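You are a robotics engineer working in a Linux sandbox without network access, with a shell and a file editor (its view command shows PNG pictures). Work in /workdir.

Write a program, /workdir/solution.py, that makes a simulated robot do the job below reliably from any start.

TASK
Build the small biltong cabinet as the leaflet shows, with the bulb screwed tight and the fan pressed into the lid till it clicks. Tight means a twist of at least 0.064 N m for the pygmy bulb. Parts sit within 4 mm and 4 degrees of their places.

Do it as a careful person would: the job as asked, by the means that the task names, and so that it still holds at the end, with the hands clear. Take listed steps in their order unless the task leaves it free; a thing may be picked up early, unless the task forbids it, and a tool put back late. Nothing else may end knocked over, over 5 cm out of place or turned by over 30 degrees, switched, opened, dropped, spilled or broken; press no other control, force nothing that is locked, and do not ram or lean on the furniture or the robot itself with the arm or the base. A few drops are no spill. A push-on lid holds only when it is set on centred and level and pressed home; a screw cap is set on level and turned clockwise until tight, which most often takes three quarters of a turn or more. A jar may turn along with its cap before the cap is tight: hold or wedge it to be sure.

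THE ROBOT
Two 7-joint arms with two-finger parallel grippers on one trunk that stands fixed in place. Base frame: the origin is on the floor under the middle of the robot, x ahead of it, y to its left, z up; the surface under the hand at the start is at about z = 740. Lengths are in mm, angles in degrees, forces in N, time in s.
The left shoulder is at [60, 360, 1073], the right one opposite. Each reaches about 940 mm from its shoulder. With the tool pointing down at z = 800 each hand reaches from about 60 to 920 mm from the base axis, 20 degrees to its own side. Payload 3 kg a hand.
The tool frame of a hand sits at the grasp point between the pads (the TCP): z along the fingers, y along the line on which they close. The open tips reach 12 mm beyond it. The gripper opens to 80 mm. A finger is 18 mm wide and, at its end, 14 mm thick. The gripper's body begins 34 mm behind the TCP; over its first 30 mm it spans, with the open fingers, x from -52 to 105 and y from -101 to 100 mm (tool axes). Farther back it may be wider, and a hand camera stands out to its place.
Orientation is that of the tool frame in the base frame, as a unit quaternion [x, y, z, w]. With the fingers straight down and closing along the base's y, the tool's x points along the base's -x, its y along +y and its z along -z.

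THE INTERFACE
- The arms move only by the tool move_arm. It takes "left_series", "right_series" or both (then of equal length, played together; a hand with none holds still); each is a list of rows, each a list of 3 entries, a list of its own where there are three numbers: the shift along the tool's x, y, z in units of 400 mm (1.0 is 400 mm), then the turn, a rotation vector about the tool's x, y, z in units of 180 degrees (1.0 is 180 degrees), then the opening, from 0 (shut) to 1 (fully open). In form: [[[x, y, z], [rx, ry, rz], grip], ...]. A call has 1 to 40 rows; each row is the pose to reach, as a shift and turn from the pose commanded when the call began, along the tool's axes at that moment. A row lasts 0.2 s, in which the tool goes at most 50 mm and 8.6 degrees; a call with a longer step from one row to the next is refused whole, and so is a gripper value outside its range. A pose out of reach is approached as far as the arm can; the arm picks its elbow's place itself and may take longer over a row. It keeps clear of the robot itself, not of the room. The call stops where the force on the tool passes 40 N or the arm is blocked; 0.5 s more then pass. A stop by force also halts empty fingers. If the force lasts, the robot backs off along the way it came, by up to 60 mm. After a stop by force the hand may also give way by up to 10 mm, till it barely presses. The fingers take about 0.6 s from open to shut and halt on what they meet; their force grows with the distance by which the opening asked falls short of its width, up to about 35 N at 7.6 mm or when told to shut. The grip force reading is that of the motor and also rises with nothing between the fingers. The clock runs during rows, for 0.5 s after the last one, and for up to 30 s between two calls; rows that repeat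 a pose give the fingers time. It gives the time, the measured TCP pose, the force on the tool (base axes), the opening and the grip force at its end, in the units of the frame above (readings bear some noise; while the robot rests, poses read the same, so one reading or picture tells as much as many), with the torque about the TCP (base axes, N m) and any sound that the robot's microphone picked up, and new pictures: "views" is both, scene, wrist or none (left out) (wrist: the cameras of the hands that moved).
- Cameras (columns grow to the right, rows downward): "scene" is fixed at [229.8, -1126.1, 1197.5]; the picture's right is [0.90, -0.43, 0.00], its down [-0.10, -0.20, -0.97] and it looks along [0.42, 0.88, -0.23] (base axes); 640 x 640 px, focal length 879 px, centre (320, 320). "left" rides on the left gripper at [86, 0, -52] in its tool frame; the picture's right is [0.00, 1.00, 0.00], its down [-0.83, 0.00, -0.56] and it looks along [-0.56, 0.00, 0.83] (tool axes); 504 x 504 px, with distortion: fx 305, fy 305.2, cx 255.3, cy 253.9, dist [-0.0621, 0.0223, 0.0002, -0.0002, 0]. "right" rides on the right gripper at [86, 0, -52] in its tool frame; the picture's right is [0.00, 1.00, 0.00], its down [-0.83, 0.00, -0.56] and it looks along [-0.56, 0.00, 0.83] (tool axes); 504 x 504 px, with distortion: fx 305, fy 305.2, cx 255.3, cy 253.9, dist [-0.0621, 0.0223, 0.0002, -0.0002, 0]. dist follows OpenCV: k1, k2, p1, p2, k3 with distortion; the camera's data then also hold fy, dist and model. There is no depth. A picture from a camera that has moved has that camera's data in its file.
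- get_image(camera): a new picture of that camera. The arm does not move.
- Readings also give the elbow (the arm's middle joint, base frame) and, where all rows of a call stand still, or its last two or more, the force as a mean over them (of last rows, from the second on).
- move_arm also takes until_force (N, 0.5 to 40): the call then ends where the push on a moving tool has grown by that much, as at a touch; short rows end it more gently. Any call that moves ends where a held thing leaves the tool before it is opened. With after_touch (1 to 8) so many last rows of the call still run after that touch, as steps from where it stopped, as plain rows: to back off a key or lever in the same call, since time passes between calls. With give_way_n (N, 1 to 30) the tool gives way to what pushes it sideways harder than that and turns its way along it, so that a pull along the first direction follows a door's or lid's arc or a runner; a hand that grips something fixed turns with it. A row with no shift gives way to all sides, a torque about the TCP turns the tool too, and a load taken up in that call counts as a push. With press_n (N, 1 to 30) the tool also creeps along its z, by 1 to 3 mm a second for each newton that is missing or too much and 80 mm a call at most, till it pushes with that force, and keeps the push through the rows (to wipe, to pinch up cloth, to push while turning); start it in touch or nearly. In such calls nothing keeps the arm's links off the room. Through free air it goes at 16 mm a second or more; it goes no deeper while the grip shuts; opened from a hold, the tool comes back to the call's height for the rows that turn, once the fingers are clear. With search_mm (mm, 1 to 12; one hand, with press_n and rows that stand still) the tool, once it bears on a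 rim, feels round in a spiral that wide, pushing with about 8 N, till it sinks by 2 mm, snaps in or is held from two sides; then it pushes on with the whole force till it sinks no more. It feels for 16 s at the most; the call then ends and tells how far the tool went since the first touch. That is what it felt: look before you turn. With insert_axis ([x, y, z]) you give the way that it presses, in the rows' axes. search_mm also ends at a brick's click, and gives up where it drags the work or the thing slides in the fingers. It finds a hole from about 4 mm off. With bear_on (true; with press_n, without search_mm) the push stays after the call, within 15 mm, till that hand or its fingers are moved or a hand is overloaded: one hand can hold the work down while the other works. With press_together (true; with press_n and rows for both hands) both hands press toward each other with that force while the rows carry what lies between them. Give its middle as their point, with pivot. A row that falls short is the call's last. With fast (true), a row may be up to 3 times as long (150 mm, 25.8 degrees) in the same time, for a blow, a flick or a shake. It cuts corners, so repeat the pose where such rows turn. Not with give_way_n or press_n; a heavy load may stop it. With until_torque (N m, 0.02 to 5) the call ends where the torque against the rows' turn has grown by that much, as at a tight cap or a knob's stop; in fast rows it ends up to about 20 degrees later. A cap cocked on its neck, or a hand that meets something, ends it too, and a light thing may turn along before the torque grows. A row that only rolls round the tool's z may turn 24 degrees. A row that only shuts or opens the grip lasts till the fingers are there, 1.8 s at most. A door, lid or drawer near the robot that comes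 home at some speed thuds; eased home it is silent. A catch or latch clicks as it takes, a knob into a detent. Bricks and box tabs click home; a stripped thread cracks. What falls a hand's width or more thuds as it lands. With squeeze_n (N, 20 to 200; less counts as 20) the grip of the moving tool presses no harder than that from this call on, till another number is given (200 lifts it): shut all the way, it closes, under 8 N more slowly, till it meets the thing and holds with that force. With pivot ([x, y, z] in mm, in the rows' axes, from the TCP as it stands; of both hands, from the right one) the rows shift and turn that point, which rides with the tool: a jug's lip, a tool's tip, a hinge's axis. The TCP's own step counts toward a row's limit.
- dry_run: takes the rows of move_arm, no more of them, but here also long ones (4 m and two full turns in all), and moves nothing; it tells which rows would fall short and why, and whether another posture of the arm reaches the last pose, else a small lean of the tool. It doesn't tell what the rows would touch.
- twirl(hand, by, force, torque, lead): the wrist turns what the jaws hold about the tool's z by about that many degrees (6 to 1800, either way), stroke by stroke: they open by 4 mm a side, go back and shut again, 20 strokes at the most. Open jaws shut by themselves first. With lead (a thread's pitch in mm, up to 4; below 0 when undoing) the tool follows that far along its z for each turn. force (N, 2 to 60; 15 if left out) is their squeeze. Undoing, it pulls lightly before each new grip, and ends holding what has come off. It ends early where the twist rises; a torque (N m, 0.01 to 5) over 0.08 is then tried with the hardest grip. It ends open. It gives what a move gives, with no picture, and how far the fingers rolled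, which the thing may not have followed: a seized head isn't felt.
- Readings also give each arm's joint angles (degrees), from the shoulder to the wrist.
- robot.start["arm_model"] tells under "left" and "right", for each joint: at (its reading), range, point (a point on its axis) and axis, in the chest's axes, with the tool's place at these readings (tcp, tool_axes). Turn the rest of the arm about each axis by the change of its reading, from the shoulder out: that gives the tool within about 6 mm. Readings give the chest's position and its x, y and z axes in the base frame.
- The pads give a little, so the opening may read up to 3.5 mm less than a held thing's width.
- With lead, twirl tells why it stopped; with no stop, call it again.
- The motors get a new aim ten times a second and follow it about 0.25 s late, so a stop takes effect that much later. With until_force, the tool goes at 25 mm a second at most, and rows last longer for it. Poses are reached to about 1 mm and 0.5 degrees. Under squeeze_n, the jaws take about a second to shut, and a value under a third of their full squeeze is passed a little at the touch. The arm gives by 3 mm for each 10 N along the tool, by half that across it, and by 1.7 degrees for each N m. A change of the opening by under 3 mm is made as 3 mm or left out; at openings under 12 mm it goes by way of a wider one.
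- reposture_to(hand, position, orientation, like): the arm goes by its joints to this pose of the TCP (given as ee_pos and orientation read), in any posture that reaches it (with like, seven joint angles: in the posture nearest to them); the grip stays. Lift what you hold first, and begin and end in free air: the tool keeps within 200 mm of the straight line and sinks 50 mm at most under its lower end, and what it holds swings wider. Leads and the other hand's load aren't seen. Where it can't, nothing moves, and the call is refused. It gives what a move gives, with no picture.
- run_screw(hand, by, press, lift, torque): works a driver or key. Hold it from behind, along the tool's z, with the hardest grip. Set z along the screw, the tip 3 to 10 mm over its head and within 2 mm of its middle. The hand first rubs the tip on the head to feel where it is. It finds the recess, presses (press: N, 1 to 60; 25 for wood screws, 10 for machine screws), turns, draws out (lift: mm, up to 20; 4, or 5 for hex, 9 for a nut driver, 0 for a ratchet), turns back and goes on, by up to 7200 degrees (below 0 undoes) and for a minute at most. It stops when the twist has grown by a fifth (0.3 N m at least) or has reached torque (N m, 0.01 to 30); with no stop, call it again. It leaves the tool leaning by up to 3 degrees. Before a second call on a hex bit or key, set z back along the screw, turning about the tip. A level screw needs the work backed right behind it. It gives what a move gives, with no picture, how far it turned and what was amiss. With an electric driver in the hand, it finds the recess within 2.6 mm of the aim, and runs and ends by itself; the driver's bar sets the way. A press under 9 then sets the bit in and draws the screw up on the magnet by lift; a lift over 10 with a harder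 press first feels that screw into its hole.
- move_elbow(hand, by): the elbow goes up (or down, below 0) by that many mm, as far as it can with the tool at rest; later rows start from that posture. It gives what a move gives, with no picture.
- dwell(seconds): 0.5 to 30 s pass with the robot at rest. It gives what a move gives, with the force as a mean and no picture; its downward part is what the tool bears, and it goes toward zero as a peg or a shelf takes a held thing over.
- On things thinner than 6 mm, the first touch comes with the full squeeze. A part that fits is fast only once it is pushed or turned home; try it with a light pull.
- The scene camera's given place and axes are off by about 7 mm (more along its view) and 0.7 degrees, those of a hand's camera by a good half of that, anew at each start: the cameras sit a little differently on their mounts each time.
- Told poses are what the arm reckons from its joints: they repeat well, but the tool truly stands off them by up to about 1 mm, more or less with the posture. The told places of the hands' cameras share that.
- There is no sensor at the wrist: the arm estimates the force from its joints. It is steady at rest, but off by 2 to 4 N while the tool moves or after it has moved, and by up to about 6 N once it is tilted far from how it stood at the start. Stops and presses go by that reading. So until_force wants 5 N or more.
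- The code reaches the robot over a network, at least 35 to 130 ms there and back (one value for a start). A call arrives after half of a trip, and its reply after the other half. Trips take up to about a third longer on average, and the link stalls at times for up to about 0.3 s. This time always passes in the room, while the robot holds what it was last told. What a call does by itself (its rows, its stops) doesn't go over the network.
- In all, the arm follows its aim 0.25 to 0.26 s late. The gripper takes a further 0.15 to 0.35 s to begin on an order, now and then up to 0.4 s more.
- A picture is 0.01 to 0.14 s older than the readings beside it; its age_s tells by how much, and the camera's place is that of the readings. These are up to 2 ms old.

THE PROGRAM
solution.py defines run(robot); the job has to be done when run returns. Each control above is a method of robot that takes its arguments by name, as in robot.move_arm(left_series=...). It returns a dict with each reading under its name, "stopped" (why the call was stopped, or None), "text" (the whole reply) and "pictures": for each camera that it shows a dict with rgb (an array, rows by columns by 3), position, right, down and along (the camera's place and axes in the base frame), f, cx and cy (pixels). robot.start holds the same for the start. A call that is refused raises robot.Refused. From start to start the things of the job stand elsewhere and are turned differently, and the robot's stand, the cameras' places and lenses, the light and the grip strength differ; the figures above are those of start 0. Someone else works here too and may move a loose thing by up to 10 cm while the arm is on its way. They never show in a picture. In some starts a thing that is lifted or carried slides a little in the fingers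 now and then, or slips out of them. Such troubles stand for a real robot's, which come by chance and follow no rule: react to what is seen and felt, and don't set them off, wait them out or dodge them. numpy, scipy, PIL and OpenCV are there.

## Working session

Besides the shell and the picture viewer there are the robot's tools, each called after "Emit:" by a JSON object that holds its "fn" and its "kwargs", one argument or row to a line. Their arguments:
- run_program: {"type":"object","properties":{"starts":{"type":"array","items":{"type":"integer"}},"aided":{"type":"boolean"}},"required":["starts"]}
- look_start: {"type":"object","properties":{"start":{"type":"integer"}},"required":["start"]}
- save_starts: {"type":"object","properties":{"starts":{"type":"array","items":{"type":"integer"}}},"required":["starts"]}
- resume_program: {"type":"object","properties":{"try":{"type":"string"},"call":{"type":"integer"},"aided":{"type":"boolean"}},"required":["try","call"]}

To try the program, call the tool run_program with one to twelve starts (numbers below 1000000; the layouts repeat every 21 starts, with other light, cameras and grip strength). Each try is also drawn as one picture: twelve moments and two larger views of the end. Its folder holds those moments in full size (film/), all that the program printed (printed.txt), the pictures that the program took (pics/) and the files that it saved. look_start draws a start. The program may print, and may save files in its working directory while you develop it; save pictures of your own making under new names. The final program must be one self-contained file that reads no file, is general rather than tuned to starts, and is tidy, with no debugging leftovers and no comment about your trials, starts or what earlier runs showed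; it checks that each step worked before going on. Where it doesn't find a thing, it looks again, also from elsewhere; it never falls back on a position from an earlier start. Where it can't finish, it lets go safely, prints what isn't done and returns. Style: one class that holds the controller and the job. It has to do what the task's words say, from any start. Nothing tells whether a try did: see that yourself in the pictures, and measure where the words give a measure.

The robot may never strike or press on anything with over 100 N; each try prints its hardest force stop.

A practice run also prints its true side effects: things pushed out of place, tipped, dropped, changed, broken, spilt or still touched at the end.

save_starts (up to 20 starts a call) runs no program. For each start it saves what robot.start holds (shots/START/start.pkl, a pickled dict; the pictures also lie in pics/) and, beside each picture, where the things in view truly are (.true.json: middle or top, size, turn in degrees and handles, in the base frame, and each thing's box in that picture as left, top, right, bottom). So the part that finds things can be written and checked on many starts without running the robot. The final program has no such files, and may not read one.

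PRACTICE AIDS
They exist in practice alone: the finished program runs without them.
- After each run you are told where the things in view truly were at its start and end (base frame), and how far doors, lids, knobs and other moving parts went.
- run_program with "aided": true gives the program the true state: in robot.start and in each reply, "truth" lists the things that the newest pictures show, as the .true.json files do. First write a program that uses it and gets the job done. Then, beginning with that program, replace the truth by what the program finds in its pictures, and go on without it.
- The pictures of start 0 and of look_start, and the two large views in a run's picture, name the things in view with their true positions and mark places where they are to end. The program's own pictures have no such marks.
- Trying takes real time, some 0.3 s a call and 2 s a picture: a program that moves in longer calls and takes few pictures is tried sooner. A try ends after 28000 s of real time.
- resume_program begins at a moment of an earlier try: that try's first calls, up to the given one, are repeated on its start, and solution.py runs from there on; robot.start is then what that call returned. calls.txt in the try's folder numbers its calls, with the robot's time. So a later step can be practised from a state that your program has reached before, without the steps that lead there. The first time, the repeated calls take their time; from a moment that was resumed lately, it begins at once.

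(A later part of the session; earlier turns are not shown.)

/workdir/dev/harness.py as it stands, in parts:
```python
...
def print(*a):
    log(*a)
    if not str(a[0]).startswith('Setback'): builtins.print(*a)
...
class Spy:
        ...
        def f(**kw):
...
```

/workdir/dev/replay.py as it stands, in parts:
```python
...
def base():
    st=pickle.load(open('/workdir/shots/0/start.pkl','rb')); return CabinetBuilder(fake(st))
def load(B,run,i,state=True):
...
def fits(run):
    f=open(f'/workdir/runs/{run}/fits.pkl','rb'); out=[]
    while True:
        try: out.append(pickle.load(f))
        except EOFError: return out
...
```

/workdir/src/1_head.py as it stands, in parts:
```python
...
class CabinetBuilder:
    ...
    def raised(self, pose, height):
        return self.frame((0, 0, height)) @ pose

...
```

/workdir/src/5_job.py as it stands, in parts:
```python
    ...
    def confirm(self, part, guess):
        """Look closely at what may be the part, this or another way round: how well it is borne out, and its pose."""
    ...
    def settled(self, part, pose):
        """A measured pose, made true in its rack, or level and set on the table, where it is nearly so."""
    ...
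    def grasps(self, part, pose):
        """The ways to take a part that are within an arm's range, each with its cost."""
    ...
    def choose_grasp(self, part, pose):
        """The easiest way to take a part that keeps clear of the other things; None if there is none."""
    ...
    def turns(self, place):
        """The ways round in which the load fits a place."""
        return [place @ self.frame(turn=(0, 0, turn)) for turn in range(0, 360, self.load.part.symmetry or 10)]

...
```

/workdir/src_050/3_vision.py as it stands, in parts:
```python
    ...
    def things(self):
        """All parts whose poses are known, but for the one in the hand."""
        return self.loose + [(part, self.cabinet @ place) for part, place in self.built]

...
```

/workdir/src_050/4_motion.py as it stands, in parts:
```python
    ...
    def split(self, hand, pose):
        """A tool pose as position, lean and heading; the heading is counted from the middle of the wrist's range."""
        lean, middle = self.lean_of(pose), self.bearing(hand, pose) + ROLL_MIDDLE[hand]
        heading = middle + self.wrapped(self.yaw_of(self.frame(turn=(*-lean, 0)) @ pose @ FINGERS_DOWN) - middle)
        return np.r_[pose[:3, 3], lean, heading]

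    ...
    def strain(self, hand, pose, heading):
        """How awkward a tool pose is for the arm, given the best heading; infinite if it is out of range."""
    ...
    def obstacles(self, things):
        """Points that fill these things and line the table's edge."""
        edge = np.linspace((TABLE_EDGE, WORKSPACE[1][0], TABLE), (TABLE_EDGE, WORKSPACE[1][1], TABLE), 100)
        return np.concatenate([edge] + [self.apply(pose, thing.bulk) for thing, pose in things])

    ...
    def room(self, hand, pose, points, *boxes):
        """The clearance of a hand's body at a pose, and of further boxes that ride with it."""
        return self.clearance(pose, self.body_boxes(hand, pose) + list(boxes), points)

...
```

Emit:
{"fn": "run_program", "kwargs": {
  "starts": [138,139,140,141,142,143,144,145]
}}

```text
start 138: the program ran to its end; ended at 728 s after 342 calls; force stops 0; side effects: none; picture: runs/052_start138/film.png
truly, at the start (base frame, mm): cabinet base middle [745.0, 184.0, 768.0], turned -89.0 degrees; grooved post middle [738.0, 417.0, 843.0], turned -90.0 degrees; grooved post middle [738.0, 353.0, 843.0], turned -90.0 degrees; grooved post middle [802.0, 417.0, 843.0], turned -90.0 degrees; grooved post middle [802.0, 353.0, 843.0], turned -90.0 degrees; clear wide panel middle [810.0, 555.0, 832.0], turned -90.0 degrees; notched end panel middle [690.0, 555.0, 832.0], turned -90.0 degrees; clear wide panel middle [870.0, 555.0, 832.0], turned -90.0 degrees; notched end panel middle [750.0, 555.0, 832.0], turned -90.0 degrees; hanging rod middle [660.0, -150.0, 764.0], turned -90.0 degrees; hanging rod middle [694.0, -150.0, 764.0], turned -90.0 degrees; hanging rod middle [730.0, -150.0, 764.0], turned -90.0 degrees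; slotted drip shield middle [908.0, 104.0, 778.0], turned -97.0 degrees; cabinet lid middle [859.0, -187.0, 756.0], turned -85.0 degrees; pygmy bulb middle [670.0, 15.0, 771.0], turned -90.0 degrees; blue fan middle [745.0, -5.0, 756.0], turned -94.0 degrees
truly, at the end (base frame, mm): cabinet base middle [598.0, 160.0, 768.0], turned -90.0 degrees; grooved post middle [658.0, 75.0, 847.0], turned 0.0 degrees; grooved post middle [538.0, 75.0, 847.0], turned -90.0 degrees; grooved post middle [658.0, 245.0, 847.0], turned -90.0 degrees; grooved post middle [538.0, 245.0, 847.0], turned -90.0 degrees; clear wide panel middle [810.0, 555.0, 832.0], turned -90.0 degrees; notched end panel middle [690.0, 555.0, 832.0], turned -90.0 degrees; clear wide panel middle [870.0, 555.0, 832.0], turned -90.0 degrees; notched end panel middle [750.0, 555.0, 832.0], turned -90.0 degrees; hanging rod middle [660.0, -150.0, 764.0], turned -90.0 degrees; hanging rod middle [694.0, -150.0, 764.0], turned -90.0 degrees; hanging rod middle [730.0, -150.0, 764.0], turned -90.0 degrees; slotted drip shield middle [598.0, 160.0, 813.0], turned -37.0 degrees; cabinet lid middle [859.0, -187.0, 756.0], turned -85.0 degrees; blue fan middle [559.0, -150.0, 756.0], turned -103.0 degrees; clear lamp glass middle [650.0, 810.0, 785.0], turned -90.0 degrees
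Stopped, as END OF TEST. Not done: end panel, end panel, clear panel, clear panel, rod, rod, rod, lid, fan.

start 139: the program ran to its end; ended at 498 s after 249 calls; force stops 0; side effects: none; picture: runs/052_start139/film.png
truly, at the start (base frame, mm): cabinet base middle [774.0, 182.0, 768.0], turned -96.0 degrees; grooved post middle [738.0, 417.0, 843.0], turned -90.0 degrees; grooved post middle [738.0, 353.0, 843.0], turned -90.0 degrees; grooved post middle [802.0, 417.0, 843.0], turned -90.0 degrees; grooved post middle [802.0, 353.0, 843.0], turned -90.0 degrees; clear wide panel middle [810.0, 555.0, 832.0], turned -90.0 degrees; notched end panel middle [690.0, 555.0, 832.0], turned -90.0 degrees; clear wide panel middle [870.0, 555.0, 832.0], turned -90.0 degrees; notched end panel middle [750.0, 555.0, 832.0], turned -90.0 degrees; hanging rod middle [660.0, -150.0, 764.0], turned -90.0 degrees; hanging rod middle [694.0, -150.0, 764.0], turned -90.0 degrees; hanging rod middle [730.0, -150.0, 764.0], turned -90.0 degrees; slotted drip shield middle [850.0, 17.0, 778.0], turned -88.0 degrees; cabinet lid middle [855.0, -148.0, 756.0], turned -86.0 degrees; pygmy bulb middle [670.0, 15.0, 771.0], turned -90.0 degrees; blue fan middle [757.0, 22.0, 756.0], turned -90.0 degrees
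truly, at the end (base frame, mm): cabinet base middle [599.0, 160.0, 768.0], turned -90.0 degrees; grooved post middle [738.0, 417.0, 843.0], turned -90.0 degrees; grooved post middle [738.0, 353.0, 843.0], turned -90.0 degrees; grooved post middle [802.0, 417.0, 843.0], turned -90.0 degrees; grooved post middle [802.0, 353.0, 843.0], turned -90.0 degrees; clear wide panel middle [810.0, 555.0, 832.0], turned -90.0 degrees; notched end panel middle [690.0, 555.0, 832.0], turned -90.0 degrees; clear wide panel middle [870.0, 555.0, 832.0], turned -90.0 degrees; notched end panel middle [750.0, 555.0, 832.0], turned -90.0 degrees; hanging rod middle [660.0, -150.0, 764.0], turned -90.0 degrees; hanging rod middle [694.0, -150.0, 764.0], turned -90.0 degrees; hanging rod middle [730.0, -150.0, 764.0], turned -90.0 degrees; slotted drip shield middle [850.0, 17.0, 778.0], turned -88.0 degrees; cabinet lid middle [855.0, -148.0, 756.0], turned -86.0 degrees; pygmy bulb middle [661.0, 65.0, 789.0], turned 43.0 degrees; blue fan middle [757.0, 22.0, 756.0], turned -90.0 degrees
Stopped, as no bulb is to be seen. Not done: bulb, shield, post, post, post, post, end panel, end panel, clear panel, clear panel, rod, rod, rod, lid, fan.

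start 140: the program ran to its end; ended at 949 s after 432 calls; force stops 0; side effects: none; picture: runs/052_start140/film.png
truly, at the start (base frame, mm): cabinet base middle [754.0, 186.0, 768.0], turned -102.0 degrees; grooved post middle [738.0, 417.0, 843.0], turned -90.0 degrees; grooved post middle [738.0, 353.0, 843.0], turned -90.0 degrees; grooved post middle [802.0, 417.0, 843.0], turned -90.0 degrees; grooved post middle [802.0, 353.0, 843.0], turned -90.0 degrees; clear wide panel middle [810.0, 555.0, 832.0], turned -90.0 degrees; notched end panel middle [690.0, 555.0, 832.0], turned -90.0 degrees; clear wide panel middle [870.0, 555.0, 832.0], turned -90.0 degrees; notched end panel middle [750.0, 555.0, 832.0], turned -90.0 degrees; hanging rod middle [660.0, -150.0, 764.0], turned -90.0 degrees; hanging rod middle [694.0, -150.0, 764.0], turned -90.0 degrees; hanging rod middle [730.0, -150.0, 764.0], turned -90.0 degrees; slotted drip shield middle [847.0, -9.0, 778.0], turned -71.0 degrees; cabinet lid middle [868.0, -186.0, 756.0], turned -102.0 degrees; pygmy bulb middle [670.0, 15.0, 771.0], turned -90.0 degrees; blue fan middle [765.0, 16.0, 756.0], turned -78.0 degrees
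truly, at the end (base frame, mm): cabinet base middle [600.0, 160.0, 768.0], turned -91.0 degrees; grooved post middle [738.0, 417.0, 843.0], turned -90.0 degrees; grooved post middle [738.0, 353.0, 843.0], turned -90.0 degrees; grooved post middle [802.0, 417.0, 843.0], turned -90.0 degrees; grooved post middle [802.0, 353.0, 843.0], turned -90.0 degrees; clear wide panel middle [810.0, 555.0, 832.0], turned -90.0 degrees; notched end panel middle [690.0, 555.0, 832.0], turned -90.0 degrees; notched end panel middle [750.0, 555.0, 832.0], turned -90.0 degrees; hanging rod middle [659.0, -150.0, 764.0], turned -90.0 degrees; hanging rod middle [694.0, -150.0, 764.0], turned -90.0 degrees; hanging rod middle [731.0, -187.0, 764.0], turned -89.0 degrees; slotted drip shield middle [753.0, -49.0, 768.0], turned 99.0 degrees; cabinet lid middle [868.0, -186.0, 756.0], turned -102.0 degrees; pygmy bulb middle [600.0, 160.0, 811.0], turned -86.0 degrees; blue fan middle [560.0, -151.0, 756.0], turned -78.0 degrees; clear lamp glass middle [650.0, 810.0, 785.0], turned -90.0 degrees
Stopped, as no shield is to be seen. Not done: shield, post, post, post, post, end panel, end panel, clear panel, clear panel, rod, rod, rod, lid, fan.

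start 141: the program ran to its end; ended at 1888 s after 958 calls; force stops 0; side effects: none; picture: runs/052_start141/film.png
truly, at the start (base frame, mm): cabinet base middle [796.0, 172.0, 768.0], turned -89.0 degrees; grooved post middle [738.0, 417.0, 843.0], turned -90.0 degrees; grooved post middle [738.0, 353.0, 843.0], turned -90.0 degrees; grooved post middle [802.0, 417.0, 843.0], turned -90.0 degrees; grooved post middle [802.0, 353.0, 843.0], turned -90.0 degrees; clear wide panel middle [810.0, 555.0, 832.0], turned -90.0 degrees; notched end panel middle [690.0, 555.0, 832.0], turned -90.0 degrees; clear wide panel middle [870.0, 555.0, 832.0], turned -90.0 degrees; notched end panel middle [750.0, 555.0, 832.0], turned -90.0 degrees; hanging rod middle [660.0, -150.0, 764.0], turned -90.0 degrees; hanging rod middle [694.0, -150.0, 764.0], turned -90.0 degrees; hanging rod middle [730.0, -150.0, 764.0], turned -90.0 degrees; slotted drip shield middle [834.0, 13.0, 778.0], turned -101.0 degrees; cabinet lid middle [849.0, -161.0, 756.0], turned -89.0 degrees; pygmy bulb middle [670.0, 15.0, 771.0], turned -90.0 degrees; blue fan middle [654.0, 108.0, 756.0], turned -70.0 degrees
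truly, at the end (base frame, mm): cabinet base middle [598.0, 159.0, 768.0], turned -90.0 degrees; grooved post middle [738.0, 417.0, 843.0], turned -90.0 degrees; grooved post middle [738.0, 353.0, 843.0], turned -90.0 degrees; grooved post middle [802.0, 417.0, 843.0], turned -90.0 degrees; grooved post middle [802.0, 353.0, 843.0], turned -90.0 degrees; clear wide panel middle [810.0, 555.0, 832.0], turned -90.0 degrees; notched end panel middle [690.0, 555.0, 832.0], turned -90.0 degrees; clear wide panel middle [870.0, 555.0, 832.0], turned -90.0 degrees; notched end panel middle [750.0, 555.0, 832.0], turned -90.0 degrees; hanging rod middle [660.0, -150.0, 764.0], turned -90.0 degrees; hanging rod middle [694.0, -150.0, 764.0], turned -90.0 degrees; hanging rod middle [730.0, -150.0, 764.0], turned -90.0 degrees; slotted drip shield middle [834.0, 13.0, 778.0], turned -101.0 degrees; cabinet lid middle [849.0, -161.0, 756.0], turned -89.0 degrees; pygmy bulb middle [576.0, -60.0, 753.0], turned -60.0 degrees; blue fan middle [562.0, -150.0, 756.0], turned 0.0 degrees
Stopped, as the bulb can't be taken. Not done: bulb, shield, post, post, post, post, end panel, end panel, clear panel, clear panel, rod, rod, rod, lid, fan.

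start 142: the program ran to its end; ended at 1498 s after 742 calls; force stops 0; side effects: none; picture: runs/052_start142/film.png
truly, at the start (base frame, mm): cabinet base middle [811.0, 188.0, 768.0], turned -69.0 degrees; grooved post middle [738.0, 417.0, 843.0], turned -90.0 degrees; grooved post middle [738.0, 353.0, 843.0], turned -90.0 degrees; grooved post middle [802.0, 417.0, 843.0], turned -90.0 degrees; grooved post middle [802.0, 353.0, 843.0], turned -90.0 degrees; clear wide panel middle [810.0, 555.0, 832.0], turned -90.0 degrees; notched end panel middle [690.0, 555.0, 832.0], turned -90.0 degrees; clear wide panel middle [870.0, 555.0, 832.0], turned -90.0 degrees; notched end panel middle [750.0, 555.0, 832.0], turned -90.0 degrees; hanging rod middle [660.0, -150.0, 764.0], turned -90.0 degrees; hanging rod middle [694.0, -150.0, 764.0], turned -90.0 degrees; hanging rod middle [730.0, -150.0, 764.0], turned -90.0 degrees; slotted drip shield middle [854.0, -2.0, 778.0], turned -73.0 degrees; cabinet lid middle [889.0, -180.0, 756.0], turned -89.0 degrees; pygmy bulb middle [670.0, 15.0, 771.0], turned -90.0 degrees; blue fan middle [641.0, 77.0, 756.0], turned -55.0 degrees
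truly, at the end (base frame, mm): cabinet base middle [600.0, 161.0, 768.0], turned -90.0 degrees; grooved post middle [738.0, 417.0, 843.0], turned -90.0 degrees; grooved post middle [738.0, 353.0, 843.0], turned -90.0 degrees; grooved post middle [802.0, 417.0, 843.0], turned -90.0 degrees; grooved post middle [802.0, 353.0, 843.0], turned -90.0 degrees; clear wide panel middle [810.0, 555.0, 832.0], turned -90.0 degrees; notched end panel middle [690.0, 555.0, 832.0], turned -90.0 degrees; clear wide panel middle [870.0, 555.0, 832.0], turned -90.0 degrees; notched end panel middle [750.0, 555.0, 832.0], turned -90.0 degrees; hanging rod middle [660.0, -150.0, 764.0], turned -90.0 degrees; hanging rod middle [694.0, -150.0, 764.0], turned -90.0 degrees; hanging rod middle [730.0, -150.0, 764.0], turned -90.0 degrees; slotted drip shield middle [939.0, -25.0, 778.0], turned -72.0 degrees; cabinet lid middle [889.0, -180.0, 756.0], turned -89.0 degrees; pygmy bulb middle [575.0, -30.0, 753.0], turned -61.0 degrees; blue fan middle [560.0, -151.0, 756.0], turned -145.0 degrees
Stopped, as the bulb can't be taken. Not done: bulb, shield, post, post, post, post, end panel, end panel, clear panel, clear panel, rod, rod, rod, lid, fan.

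start 143: the program ran to its end; ended at 743 s after 335 calls; force stops 0; side effects: none; picture: runs/052_start143/film.png
truly, at the start (base frame, mm): cabinet base middle [804.0, 187.0, 768.0], turned -106.0 degrees; grooved post middle [738.0, 417.0, 843.0], turned -90.0 degrees; grooved post middle [738.0, 353.0, 843.0], turned -90.0 degrees; grooved post middle [802.0, 417.0, 843.0], turned -90.0 degrees; grooved post middle [802.0, 353.0, 843.0], turned -90.0 degrees; clear wide panel middle [810.0, 555.0, 832.0], turned -90.0 degrees; notched end panel middle [690.0, 555.0, 832.0], turned -90.0 degrees; clear wide panel middle [870.0, 555.0, 832.0], turned -90.0 degrees; notched end panel middle [750.0, 555.0, 832.0], turned -90.0 degrees; hanging rod middle [660.0, -150.0, 764.0], turned -90.0 degrees; hanging rod middle [694.0, -150.0, 764.0], turned -90.0 degrees; hanging rod middle [730.0, -150.0, 764.0], turned -90.0 degrees; slotted drip shield middle [877.0, -25.0, 778.0], turned -94.0 degrees; cabinet lid middle [853.0, -198.0, 756.0], turned -96.0 degrees; pygmy bulb middle [670.0, 15.0, 771.0], turned -90.0 degrees; blue fan middle [753.0, 11.0, 756.0], turned -120.0 degrees
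truly, at the end (base frame, mm): cabinet base middle [597.0, 159.0, 768.0], turned -90.0 degrees; grooved post middle [658.0, 74.0, 847.0], turned -90.0 degrees; grooved post middle [537.0, 74.0, 847.0], turned -90.0 degrees; grooved post middle [537.0, 244.0, 847.0], turned -90.0 degrees; grooved post middle [657.0, 244.0, 847.0], turned -90.0 degrees; clear wide panel middle [810.0, 555.0, 832.0], turned -90.0 degrees; notched end panel middle [690.0, 555.0, 832.0], turned -90.0 degrees; clear wide panel middle [870.0, 555.0, 832.0], turned -90.0 degrees; notched end panel middle [750.0, 555.0, 832.0], turned -90.0 degrees; hanging rod middle [660.0, -150.0, 764.0], turned -90.0 degrees; hanging rod middle [694.0, -150.0, 764.0], turned -90.0 degrees; hanging rod middle [730.0, -150.0, 764.0], turned -90.0 degrees; slotted drip shield middle [597.0, 158.0, 813.0], turned -92.0 degrees; cabinet lid middle [853.0, -198.0, 756.0], turned -96.0 degrees; blue fan middle [560.0, -150.0, 756.0], turned -119.0 degrees; clear lamp glass middle [650.0, 810.0, 785.0], turned -90.0 degrees
Stopped, as END OF TEST. Not done: end panel, end panel, clear panel, clear panel, rod, rod, rod, lid, fan.

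start 144: the program ran to its end; ended at 796 s after 372 calls; force stops 0; side effects: none; picture: runs/052_start144/film.png
truly, at the start (base frame, mm): cabinet base middle [794.0, 185.0, 768.0], turned -106.0 degrees; grooved post middle [738.0, 417.0, 843.0], turned -90.0 degrees; grooved post middle [738.0, 353.0, 843.0], turned -90.0 degrees; grooved post middle [802.0, 417.0, 843.0], turned -90.0 degrees; grooved post middle [802.0, 353.0, 843.0], turned -90.0 degrees; clear wide panel middle [810.0, 555.0, 832.0], turned -90.0 degrees; notched end panel middle [690.0, 555.0, 832.0], turned -90.0 degrees; clear wide panel middle [870.0, 555.0, 832.0], turned -90.0 degrees; notched end panel middle [750.0, 555.0, 832.0], turned -90.0 degrees; hanging rod middle [660.0, -150.0, 764.0], turned -90.0 degrees; hanging rod middle [694.0, -150.0, 764.0], turned -90.0 degrees; hanging rod middle [730.0, -150.0, 764.0], turned -90.0 degrees; slotted drip shield middle [837.0, -25.0, 778.0], turned -106.0 degrees; cabinet lid middle [846.0, -191.0, 756.0], turned -88.0 degrees; pygmy bulb middle [670.0, 15.0, 771.0], turned -90.0 degrees; blue fan middle [759.0, 13.0, 756.0], turned -103.0 degrees
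truly, at the end (base frame, mm): cabinet base middle [598.0, 159.0, 768.0], turned -91.0 degrees; grooved post middle [657.0, 73.0, 847.0], turned -91.0 degrees; grooved post middle [537.0, 75.0, 847.0], turned -91.0 degrees; grooved post middle [540.0, 245.0, 847.0], turned -91.0 degrees; grooved post middle [660.0, 243.0, 848.0], turned -91.0 degrees; clear wide panel middle [810.0, 555.0, 832.0], turned -90.0 degrees; notched end panel middle [690.0, 555.0, 832.0], turned -90.0 degrees; clear wide panel middle [870.0, 555.0, 832.0], turned -90.0 degrees; notched end panel middle [750.0, 555.0, 832.0], turned -90.0 degrees; hanging rod middle [660.0, -150.0, 764.0], turned -90.0 degrees; hanging rod middle [694.0, -150.0, 764.0], turned -90.0 degrees; hanging rod middle [730.0, -150.0, 764.0], turned -90.0 degrees; slotted drip shield middle [598.0, 158.0, 813.0], turned -93.0 degrees; cabinet lid middle [846.0, -191.0, 756.0], turned -88.0 degrees; blue fan middle [559.0, -150.0, 756.0], turned -65.0 degrees; clear lamp glass middle [650.0, 810.0, 785.0], turned -90.0 degrees
Stopped, as END OF TEST. Not done: end panel, end panel, clear panel, clear panel, rod, rod, rod, lid, fan.

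start 145: the program ran to its end; ended at 804 s after 360 calls; force stops 1, the hardest at 40 N; side effects: none; picture: runs/052_start145/film.png
truly, at the start (base frame, mm): cabinet base middle [773.0, 202.0, 768.0], turned -99.0 degrees; grooved post middle [738.0, 417.0, 843.0], turned -90.0 degrees; grooved post middle [738.0, 353.0, 843.0], turned -90.0 degrees; grooved post middle [802.0, 417.0, 843.0], turned -90.0 degrees; grooved post middle [802.0, 353.0, 843.0], turned -90.0 degrees; clear wide panel middle [810.0, 555.0, 832.0], turned -90.0 degrees; notched end panel middle [690.0, 555.0, 832.0], turned -90.0 degrees; clear wide panel middle [870.0, 555.0, 832.0], turned -90.0 degrees; notched end panel middle [750.0, 555.0, 832.0], turned -90.0 degrees; hanging rod middle [660.0, -150.0, 764.0], turned -90.0 degrees; hanging rod middle [694.0, -150.0, 764.0], turned -90.0 degrees; hanging rod middle [730.0, -150.0, 764.0], turned -90.0 degrees; slotted drip shield middle [867.0, 39.0, 778.0], turned -94.0 degrees; cabinet lid middle [843.0, -142.0, 756.0], turned -91.0 degrees; pygmy bulb middle [670.0, 15.0, 771.0], turned -90.0 degrees; blue fan middle [735.0, 11.0, 756.0], turned -111.0 degrees
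truly, at the end (base frame, mm): cabinet base middle [598.0, 160.0, 768.0], turned -91.0 degrees; grooved post middle [657.0, 74.0, 847.0], turned -91.0 degrees; grooved post middle [537.0, 76.0, 847.0], turned -91.0 degrees; grooved post middle [540.0, 246.0, 847.0], turned -91.0 degrees; grooved post middle [660.0, 244.0, 847.0], turned -91.0 degrees; clear wide panel middle [810.0, 555.0, 832.0], turned -90.0 degrees; notched end panel middle [690.0, 555.0, 832.0], turned -90.0 degrees; clear wide panel middle [870.0, 555.0, 832.0], turned -90.0 degrees; notched end panel middle [750.0, 555.0, 832.0], turned -90.0 degrees; hanging rod middle [660.0, -150.0, 764.0], turned -90.0 degrees; hanging rod middle [694.0, -150.0, 764.0], turned -90.0 degrees; hanging rod middle [730.0, -150.0, 764.0], turned -90.0 degrees; slotted drip shield middle [598.0, 160.0, 813.0], turned -43.0 degrees; cabinet lid middle [843.0, -142.0, 756.0], turned -91.0 degrees; blue fan middle [561.0, -150.0, 756.0], turned -91.0 degrees; clear lamp glass middle [650.0, 810.0, 785.0], turned -90.0 degrees
Stopped, as END OF TEST. Not done: end panel, end panel, clear panel, clear panel, rod, rod, rod, lid, fan.
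```

```bash
cd /workdir && cp -r src src_052 && python3 dev/drops.py 052 400 | sed 's/,,*/,/g; s/\[,/[/g'; grep -m1 -A34 "Setback: the bulb slipped" runs/052_start141/log.txt | grep -vE "search_fallen" | cut -c1-150 | sed 's/  */ /g' | head -22
```

```text
## 052_start138 Stopped, as END OF TEST. Not done: end panel, end panel, clear panel, 
   post : Gl0/c13 f161 FELL z810  v44c([769,193,750]|90)0.66T Gl0/c91R put([755,30,838]|0)90 Gl0/c1
   post : Gl0/c2 pick failed Gl0/c0 f64 FELL z787  v59c([802,416,839]|0)0.62T Gl0/c0
## 052_start139 Stopped, as no bulb is to be seen. Not done: bulb, shield, post, post,
   bulb : Gr0/c4 f96 FELL z808  v36c([965,-58,771]|6)0.24F v44c([851,-144,762]|67)0.37F v47c([598,151,781]|33)0.49F v50c([847,-148,768]|24)0.33F v61c([838,-135,770]|57)0.35F v64c([514,316,772]|19)0.16F
## 052_start140 Stopped, as no shield is to be seen. Not done: shield, post, post, pos
   bulb : Gr0/c4 f152 FELL z808  v31c([635,91,803]|1)0.76T Gr0/c0
   clear_site 150 : Gr24/c24 f251 put([560,-150,756]|0)24 FELL z815  v42c([511,-79,755]|1)0.79T Gr0/c0 put([560,-150,756]|0)0
   shield : Gr30/c15 f221 FELL z805  v53c([813,-83,747]|117)0.12F v56c([746,-64,755]|90)0.19F v59c([751,-46,752]|38)0.26F v67c([774,-62,773]|89)0.34F v70c([959,53,773]|9)0.25F v73c([968,51,775]|18)0.16F v81c([832,-175,770]|11)0.16F v84c([788,-62,767]|80)0.19F v87c([752,-63,745]|82)0.18F v93c([519,86,793]|89)0.18F v96c([810,-42,749]|49)0.22F v99c([792,-56,761]|56)0.22F
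## 052_start141 Stopped, as the bulb can't be taken. Not done: bulb, shield, post, pos
   place_base () : Gl0/c0 REALSLIP FELL z740  v16c([796,171,754]|1)0.75T Gl0/c0 f132 put([598,160,757]|0)0 FELL z780  v24c([722,166,754]|1)0.80T Gl0/c0 put([598,160,757]|0)0
   bulb : Gr0/c4 f130 FELL z808  v50c([613,-45,754]|91)0.62T Gr0/c94R put([575,-60,753]|90)0 v57c([576,-61,754]|88)0.65T Gr0/c83R put([575,-60,753]|90)0 v64c([576,-61,754]|89)0.70T Gr0/c83R put([575,-60,753]|90)0 v71c([576,-62,754]|88)0.72T Gr0/c83R put([575,-60,753]|90)0 v78c([576,-62,754]|90)0.68T Gr0/c83R put([575,-60,753]|90)0 v85c([576,-60,754]|89)0.69T Gr0/c83R put([575,-60,753]|90)0 v92c([577,-59,751
## 052_start142 Stopped, as the bulb can't be taken. Not done: bulb, shield, post, pos
   bulb : Gr0/c4 FELL z784  v34c([767,9,754]|93)0.66T Gr10/c99R put([575,-30,753]|90)0 v41c([576,-30,754]|92)0.70T Gr0/c71R put([575,-30,753]|90)0 v48c([576,-30,753]|92)0.70T Gr0/c71R put([575,-30,753]|90)0 v55c([577,-31,753]|93)0.71T Gr0/c71R put([575,-30,753]|90)0 v62c([578,-31,753]|91)0.71T Gr0/c71R put([575,-30,753]|90)0 v69c([576,-30,753]|92)0.71T Gr0/c71R put([575,-30,753]|90)0 v76c([576,-30,753]|92
## 052_start143 Stopped, as END OF TEST. Not done: end panel, end panel, clear panel, 
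   bulb : Gr0/c4 f60 FELL z784  v31c([939,31,785]|33)0.54F v34c([670,14,770]|0)0.85T Gr0/c4
   shield : Gr42/c24 f237 FELL z806  v48c([732,71,775]|1)0.66T Gr6/c3
## 052_start144 Stopped, as END OF TEST. Not done: end panel, end panel, clear panel, 
   bulb : Gr0/c4 f13 FELL z745  v31c([671,15,771]|0)0.83T Gr0/c4
   clear_site 150 : Gr6/c16 f51 put([560,-150,756]|0)6 FELL z780  v43c([752,6,757]|1)0.83T Gr6/c15 put([560,-150,756]|0)6
   shield : Gr21/c11 f145 FELL z781  v54c([760,34,776]|1)0.72T Gr6/c3
## 052_start145 Stopped, as END OF TEST. Not done: end panel, end panel, clear panel, 
   shield : Gl33/c25 f326 FELL z827  v38c([659,131,811]|1)0.70T Gr0/c1 FELL z776  v46c([659,132,811]|1)0.71T Gr0/c1 STOP stopped in row 9 (left hand): the force on the to drag v52c([662,131,811]|1)0.69T Gr0/c1
Setback: the bulb slipped out of the fingers.
 [188] REPOSTURE [-144.4, 52.2, 125.9, 142.6, -40.7, 78.1, 5.2] -> [-48.1, -27.7, 18.0, 148.4, 10.0, 58.6, -37.3]
 v50 confirm ([613,-45,754]|91) q 0.61 0.39 0.62 0.39 True ([612,-45,753]|89) 
 grasp bulb right [615. -36. 757.3 0. -0. 73.2] cost 94 over -147 dry 1 REGRIP [ 0. 4. 37.] [-90. 0.]
 [220] t=433 jaws 0 -> 25.7 [615. -36.3 757.4]
 lower_to bulb ([575,-60,753]|90) tool [583. -55. 757. -0. 0. 30.]
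 v51 see_load bulb q 0.5 0.35 0.09 0.08 d [-0.1 -0. -0.3] [0. 0.1 0. ] 
 sink to -10.0 F7: 0.1 True [0. 0.1] [0.3, 0.3, 0.3]
 [226] t=444 jaws 48 -> 47.7 [583.3 -54.8 757.3]
 v57 confirm ([576,-61,754]|88) q 0.65 0.28 0.65 0.32 True ([576,-61,753]|89) 
 grasp bulb right [584.4 -55.8 757.3 0. -0. 30. ] cost 83 over -182 dry 1 REGRIP [ 0. 4. 37.] [-90. 0.]
 [260] t=513 jaws 0 -> 25.7 [584.4 -55.8 757.3]
 lower_to bulb ([575,-60,753]|90) tool [583. -55. 757. -0. 0. 30.]
 v58 see_load bulb q 0.54 0.36 0.13 0.1 d [ 0.1 -0. -0.3] [0. 0.3 0. ] 
 sink to -10.0 F7: -0.4 True [-0.7 -0.4] [0.5, -1.7, -1.5]
 [265] t=521 jaws 48 -> 47.7 [584.1 -55.9 757.1]
 v64 confirm ([576,-61,754]|89) q 0.7 0.28 0.7 0.28 True ([576,-61,753]|89) 
 grasp bulb right [584.4 -56.2 757.3 0. -0. 29.5] cost 83 over -183 dry 1 REGRIP [ 0. 4. 37.] [-90. 0.]
 [299] t=590 jaws 0 -> 25.7 [584.7 -56.6 756.8]
 lower_to bulb ([575,-60,753]|90) tool [583. -55. 757. -0. 0. 30.]
 v65 see_load bulb q 0.52 0.33 0.15 0.09 d [-0.3 -0. -0.6] [ 0. 0.2 -0. ] 
 sink to -10.0 F7: 0.0 True [-1.2 0. ] [0.6, -0.3, -1.5]
```

```bash
cd /workdir && grep -h -A2 "grasp bulb.*REGRIP" runs/0[234]*_start*/log.txt | grep -E "grasp|lower_to" | sed 's/  */ /g' | cut -c1-120 | uniq | tail -8; grep -l "grasp bulb.*REGRIP" runs/0[234]*_start*/log.txt | xargs; cd dev; cat > r9.py <<'E'
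from replay import *
import warnings; warnings.simplefilter('ignore')
B=base(); p=B.parts['bulb']
for run,i in (('052_start141',57),('052_start142',34)):
    V=[load(B,run,k) for k in (i-2,i-1,i)]; B.views_round=lambda *a:V; B.can_follow=lambda *a:True
    P=B.settled(p,B.confirm(p,[f for f in fits(run) if f[0]==i][0][3])[1])
    W=sorted(B.grasps(p,P),key=lambda w:w.cost); print(len(W),sorted({(round(B.split('left',inv(w.held))[3]),round(w.cost)) for w in W[:40]})[:12])
    w=B.choose_grasp(p,P); B.load=w; pts=B.obstacles(B.things()+B.racks)
    home=B.raised(B.cabinet,52); out=[]
    for pl in B.turns(home)[::2]:
        T=pl@inv(w.held); out.append((round(np.degrees(np.arctan2(T[1,2],T[0,2]))),round(min(999,B.strain(w.hand,T,0))),round(B.room(w.hand,T,pts),1)))
    print(w.hand,B.split('left',inv(w.held))[3:5],[tuple(map(float,o)) for o in out if o[1]<999]); B.load=None
E
python3 r9.py; grep -c dry_run ../runs/052_start141/calls.txt
```

```text
 grasp bulb right [622.4 113.9 792.5 -0.4 0.7 -64.4] cost 95 over -58 dry 0 REGRIP [ 0. 4. 37.] [-90. 0.]
 lower_to bulb ([575,-30,753]|90) tool [567. -35. 757. 0. -0. 30.]
 grasp bulb right [564.7 -34.9 757.7 10.4 -19.8 30.2] cost 70 over -244 dry 0 REGRIP [ 0. 3.8 38.4] [-70. 0.]
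 lower_to bulb ([598,161,819]|0) tool [600. 158. 830. 53. 45. -50.]
 grasp bulb right [611.4 82.4 792. -0.2 0.7 -36.1] cost 92 over -86 dry 0 REGRIP [ 0. 4. 37.] [-90. 0.]
 lower_to bulb ([575,-30,753]|90) tool [567. -35. 757. 0. -0. 30.]
 grasp bulb right [566.7 -33.6 757.7 5.6 -10.2 30. ] cost 68 over -220 dry 2 REGRIP [ 0. 3.9 37.7] [-80. 0.]
 lower_to bulb ([599,160,819]|0) tool [596. 163. 829. -52. -61. 140.]
runs/032_start65/log.txt runs/032_start66/log.txt runs/032_start67/log.txt runs/033_start63/log.txt runs/033_start65/log.txt
268 [(-100, 91), (-98, 93), (-90, 80), (-90, 86), (-90, 94), (-89, 85), (-89, 91), (-80, 79), (-80, 85), (-80, 93), (-79, 81), (-79, 87)]
right [-90.   0.] [(-30.0, 52.0, -26.7), (-10.0, 50.0, -26.7), (10.0, 72.0, -44.9), (30.0, 76.0, -66.1), (50.0, 76.0, -69.7), (70.0, 78.0, -53.9), (90.0, 55.0, -47.2), (110.0, 52.0, -29.6)]
226 [(-90, 80), (-89, 79), (-80, 68), (-79, 70), (-70, 67), (-70, 85), (-69, 68), (-60, 66), (-60, 84), (-59, 67), (-59, 85), (-50, 73)]
right [-88.63  15.63] [(-40.0, 65.0, -10.5), (-20.0, 57.0, -7.5), (0.0, 68.0, -30.6), (20.0, 91.0, -57.4), (40.0, 93.0, -70.8), (120.0, 55.0, -10.5)]
1
```

```bash
cd /workdir && python3 - <<'E'
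import cv2,numpy as np
a=[cv2.resize(cv2.imread(f'/workdir/runs/052_start139/v{i:03d}.png'),(400,400)) for i in (31,32,33)]
b=[cv2.resize(cv2.imread(f'/workdir/runs/052_start140/v{i:03d}.png'),(400,400)) for i in (48,49,50)]
cv2.imwrite('/tmp/m.png',np.vstack([np.hstack(a),np.hstack(b)]))
E
grep -m1 search_fallen runs/052_start139/log.txt | cut -c1-160; grep -m1 "search_fallen shield" runs/052_start140/log.txt | cut -c1-160
```

```text
   v33 search_fallen bulb 10s 0.50([597,174,775]|36) 0.50([610,166,775]|36) 0.41([610,170,772]|30) 0.36([599,158,770]|9) truth set()
   v50 search_fallen shield 11s 0.54([606,151,745]|15) 0.45([1004,,,40,,774]|58) 0.44([984,,50,785]|63) 0.33([813,-83,747]|117) truth set()
```

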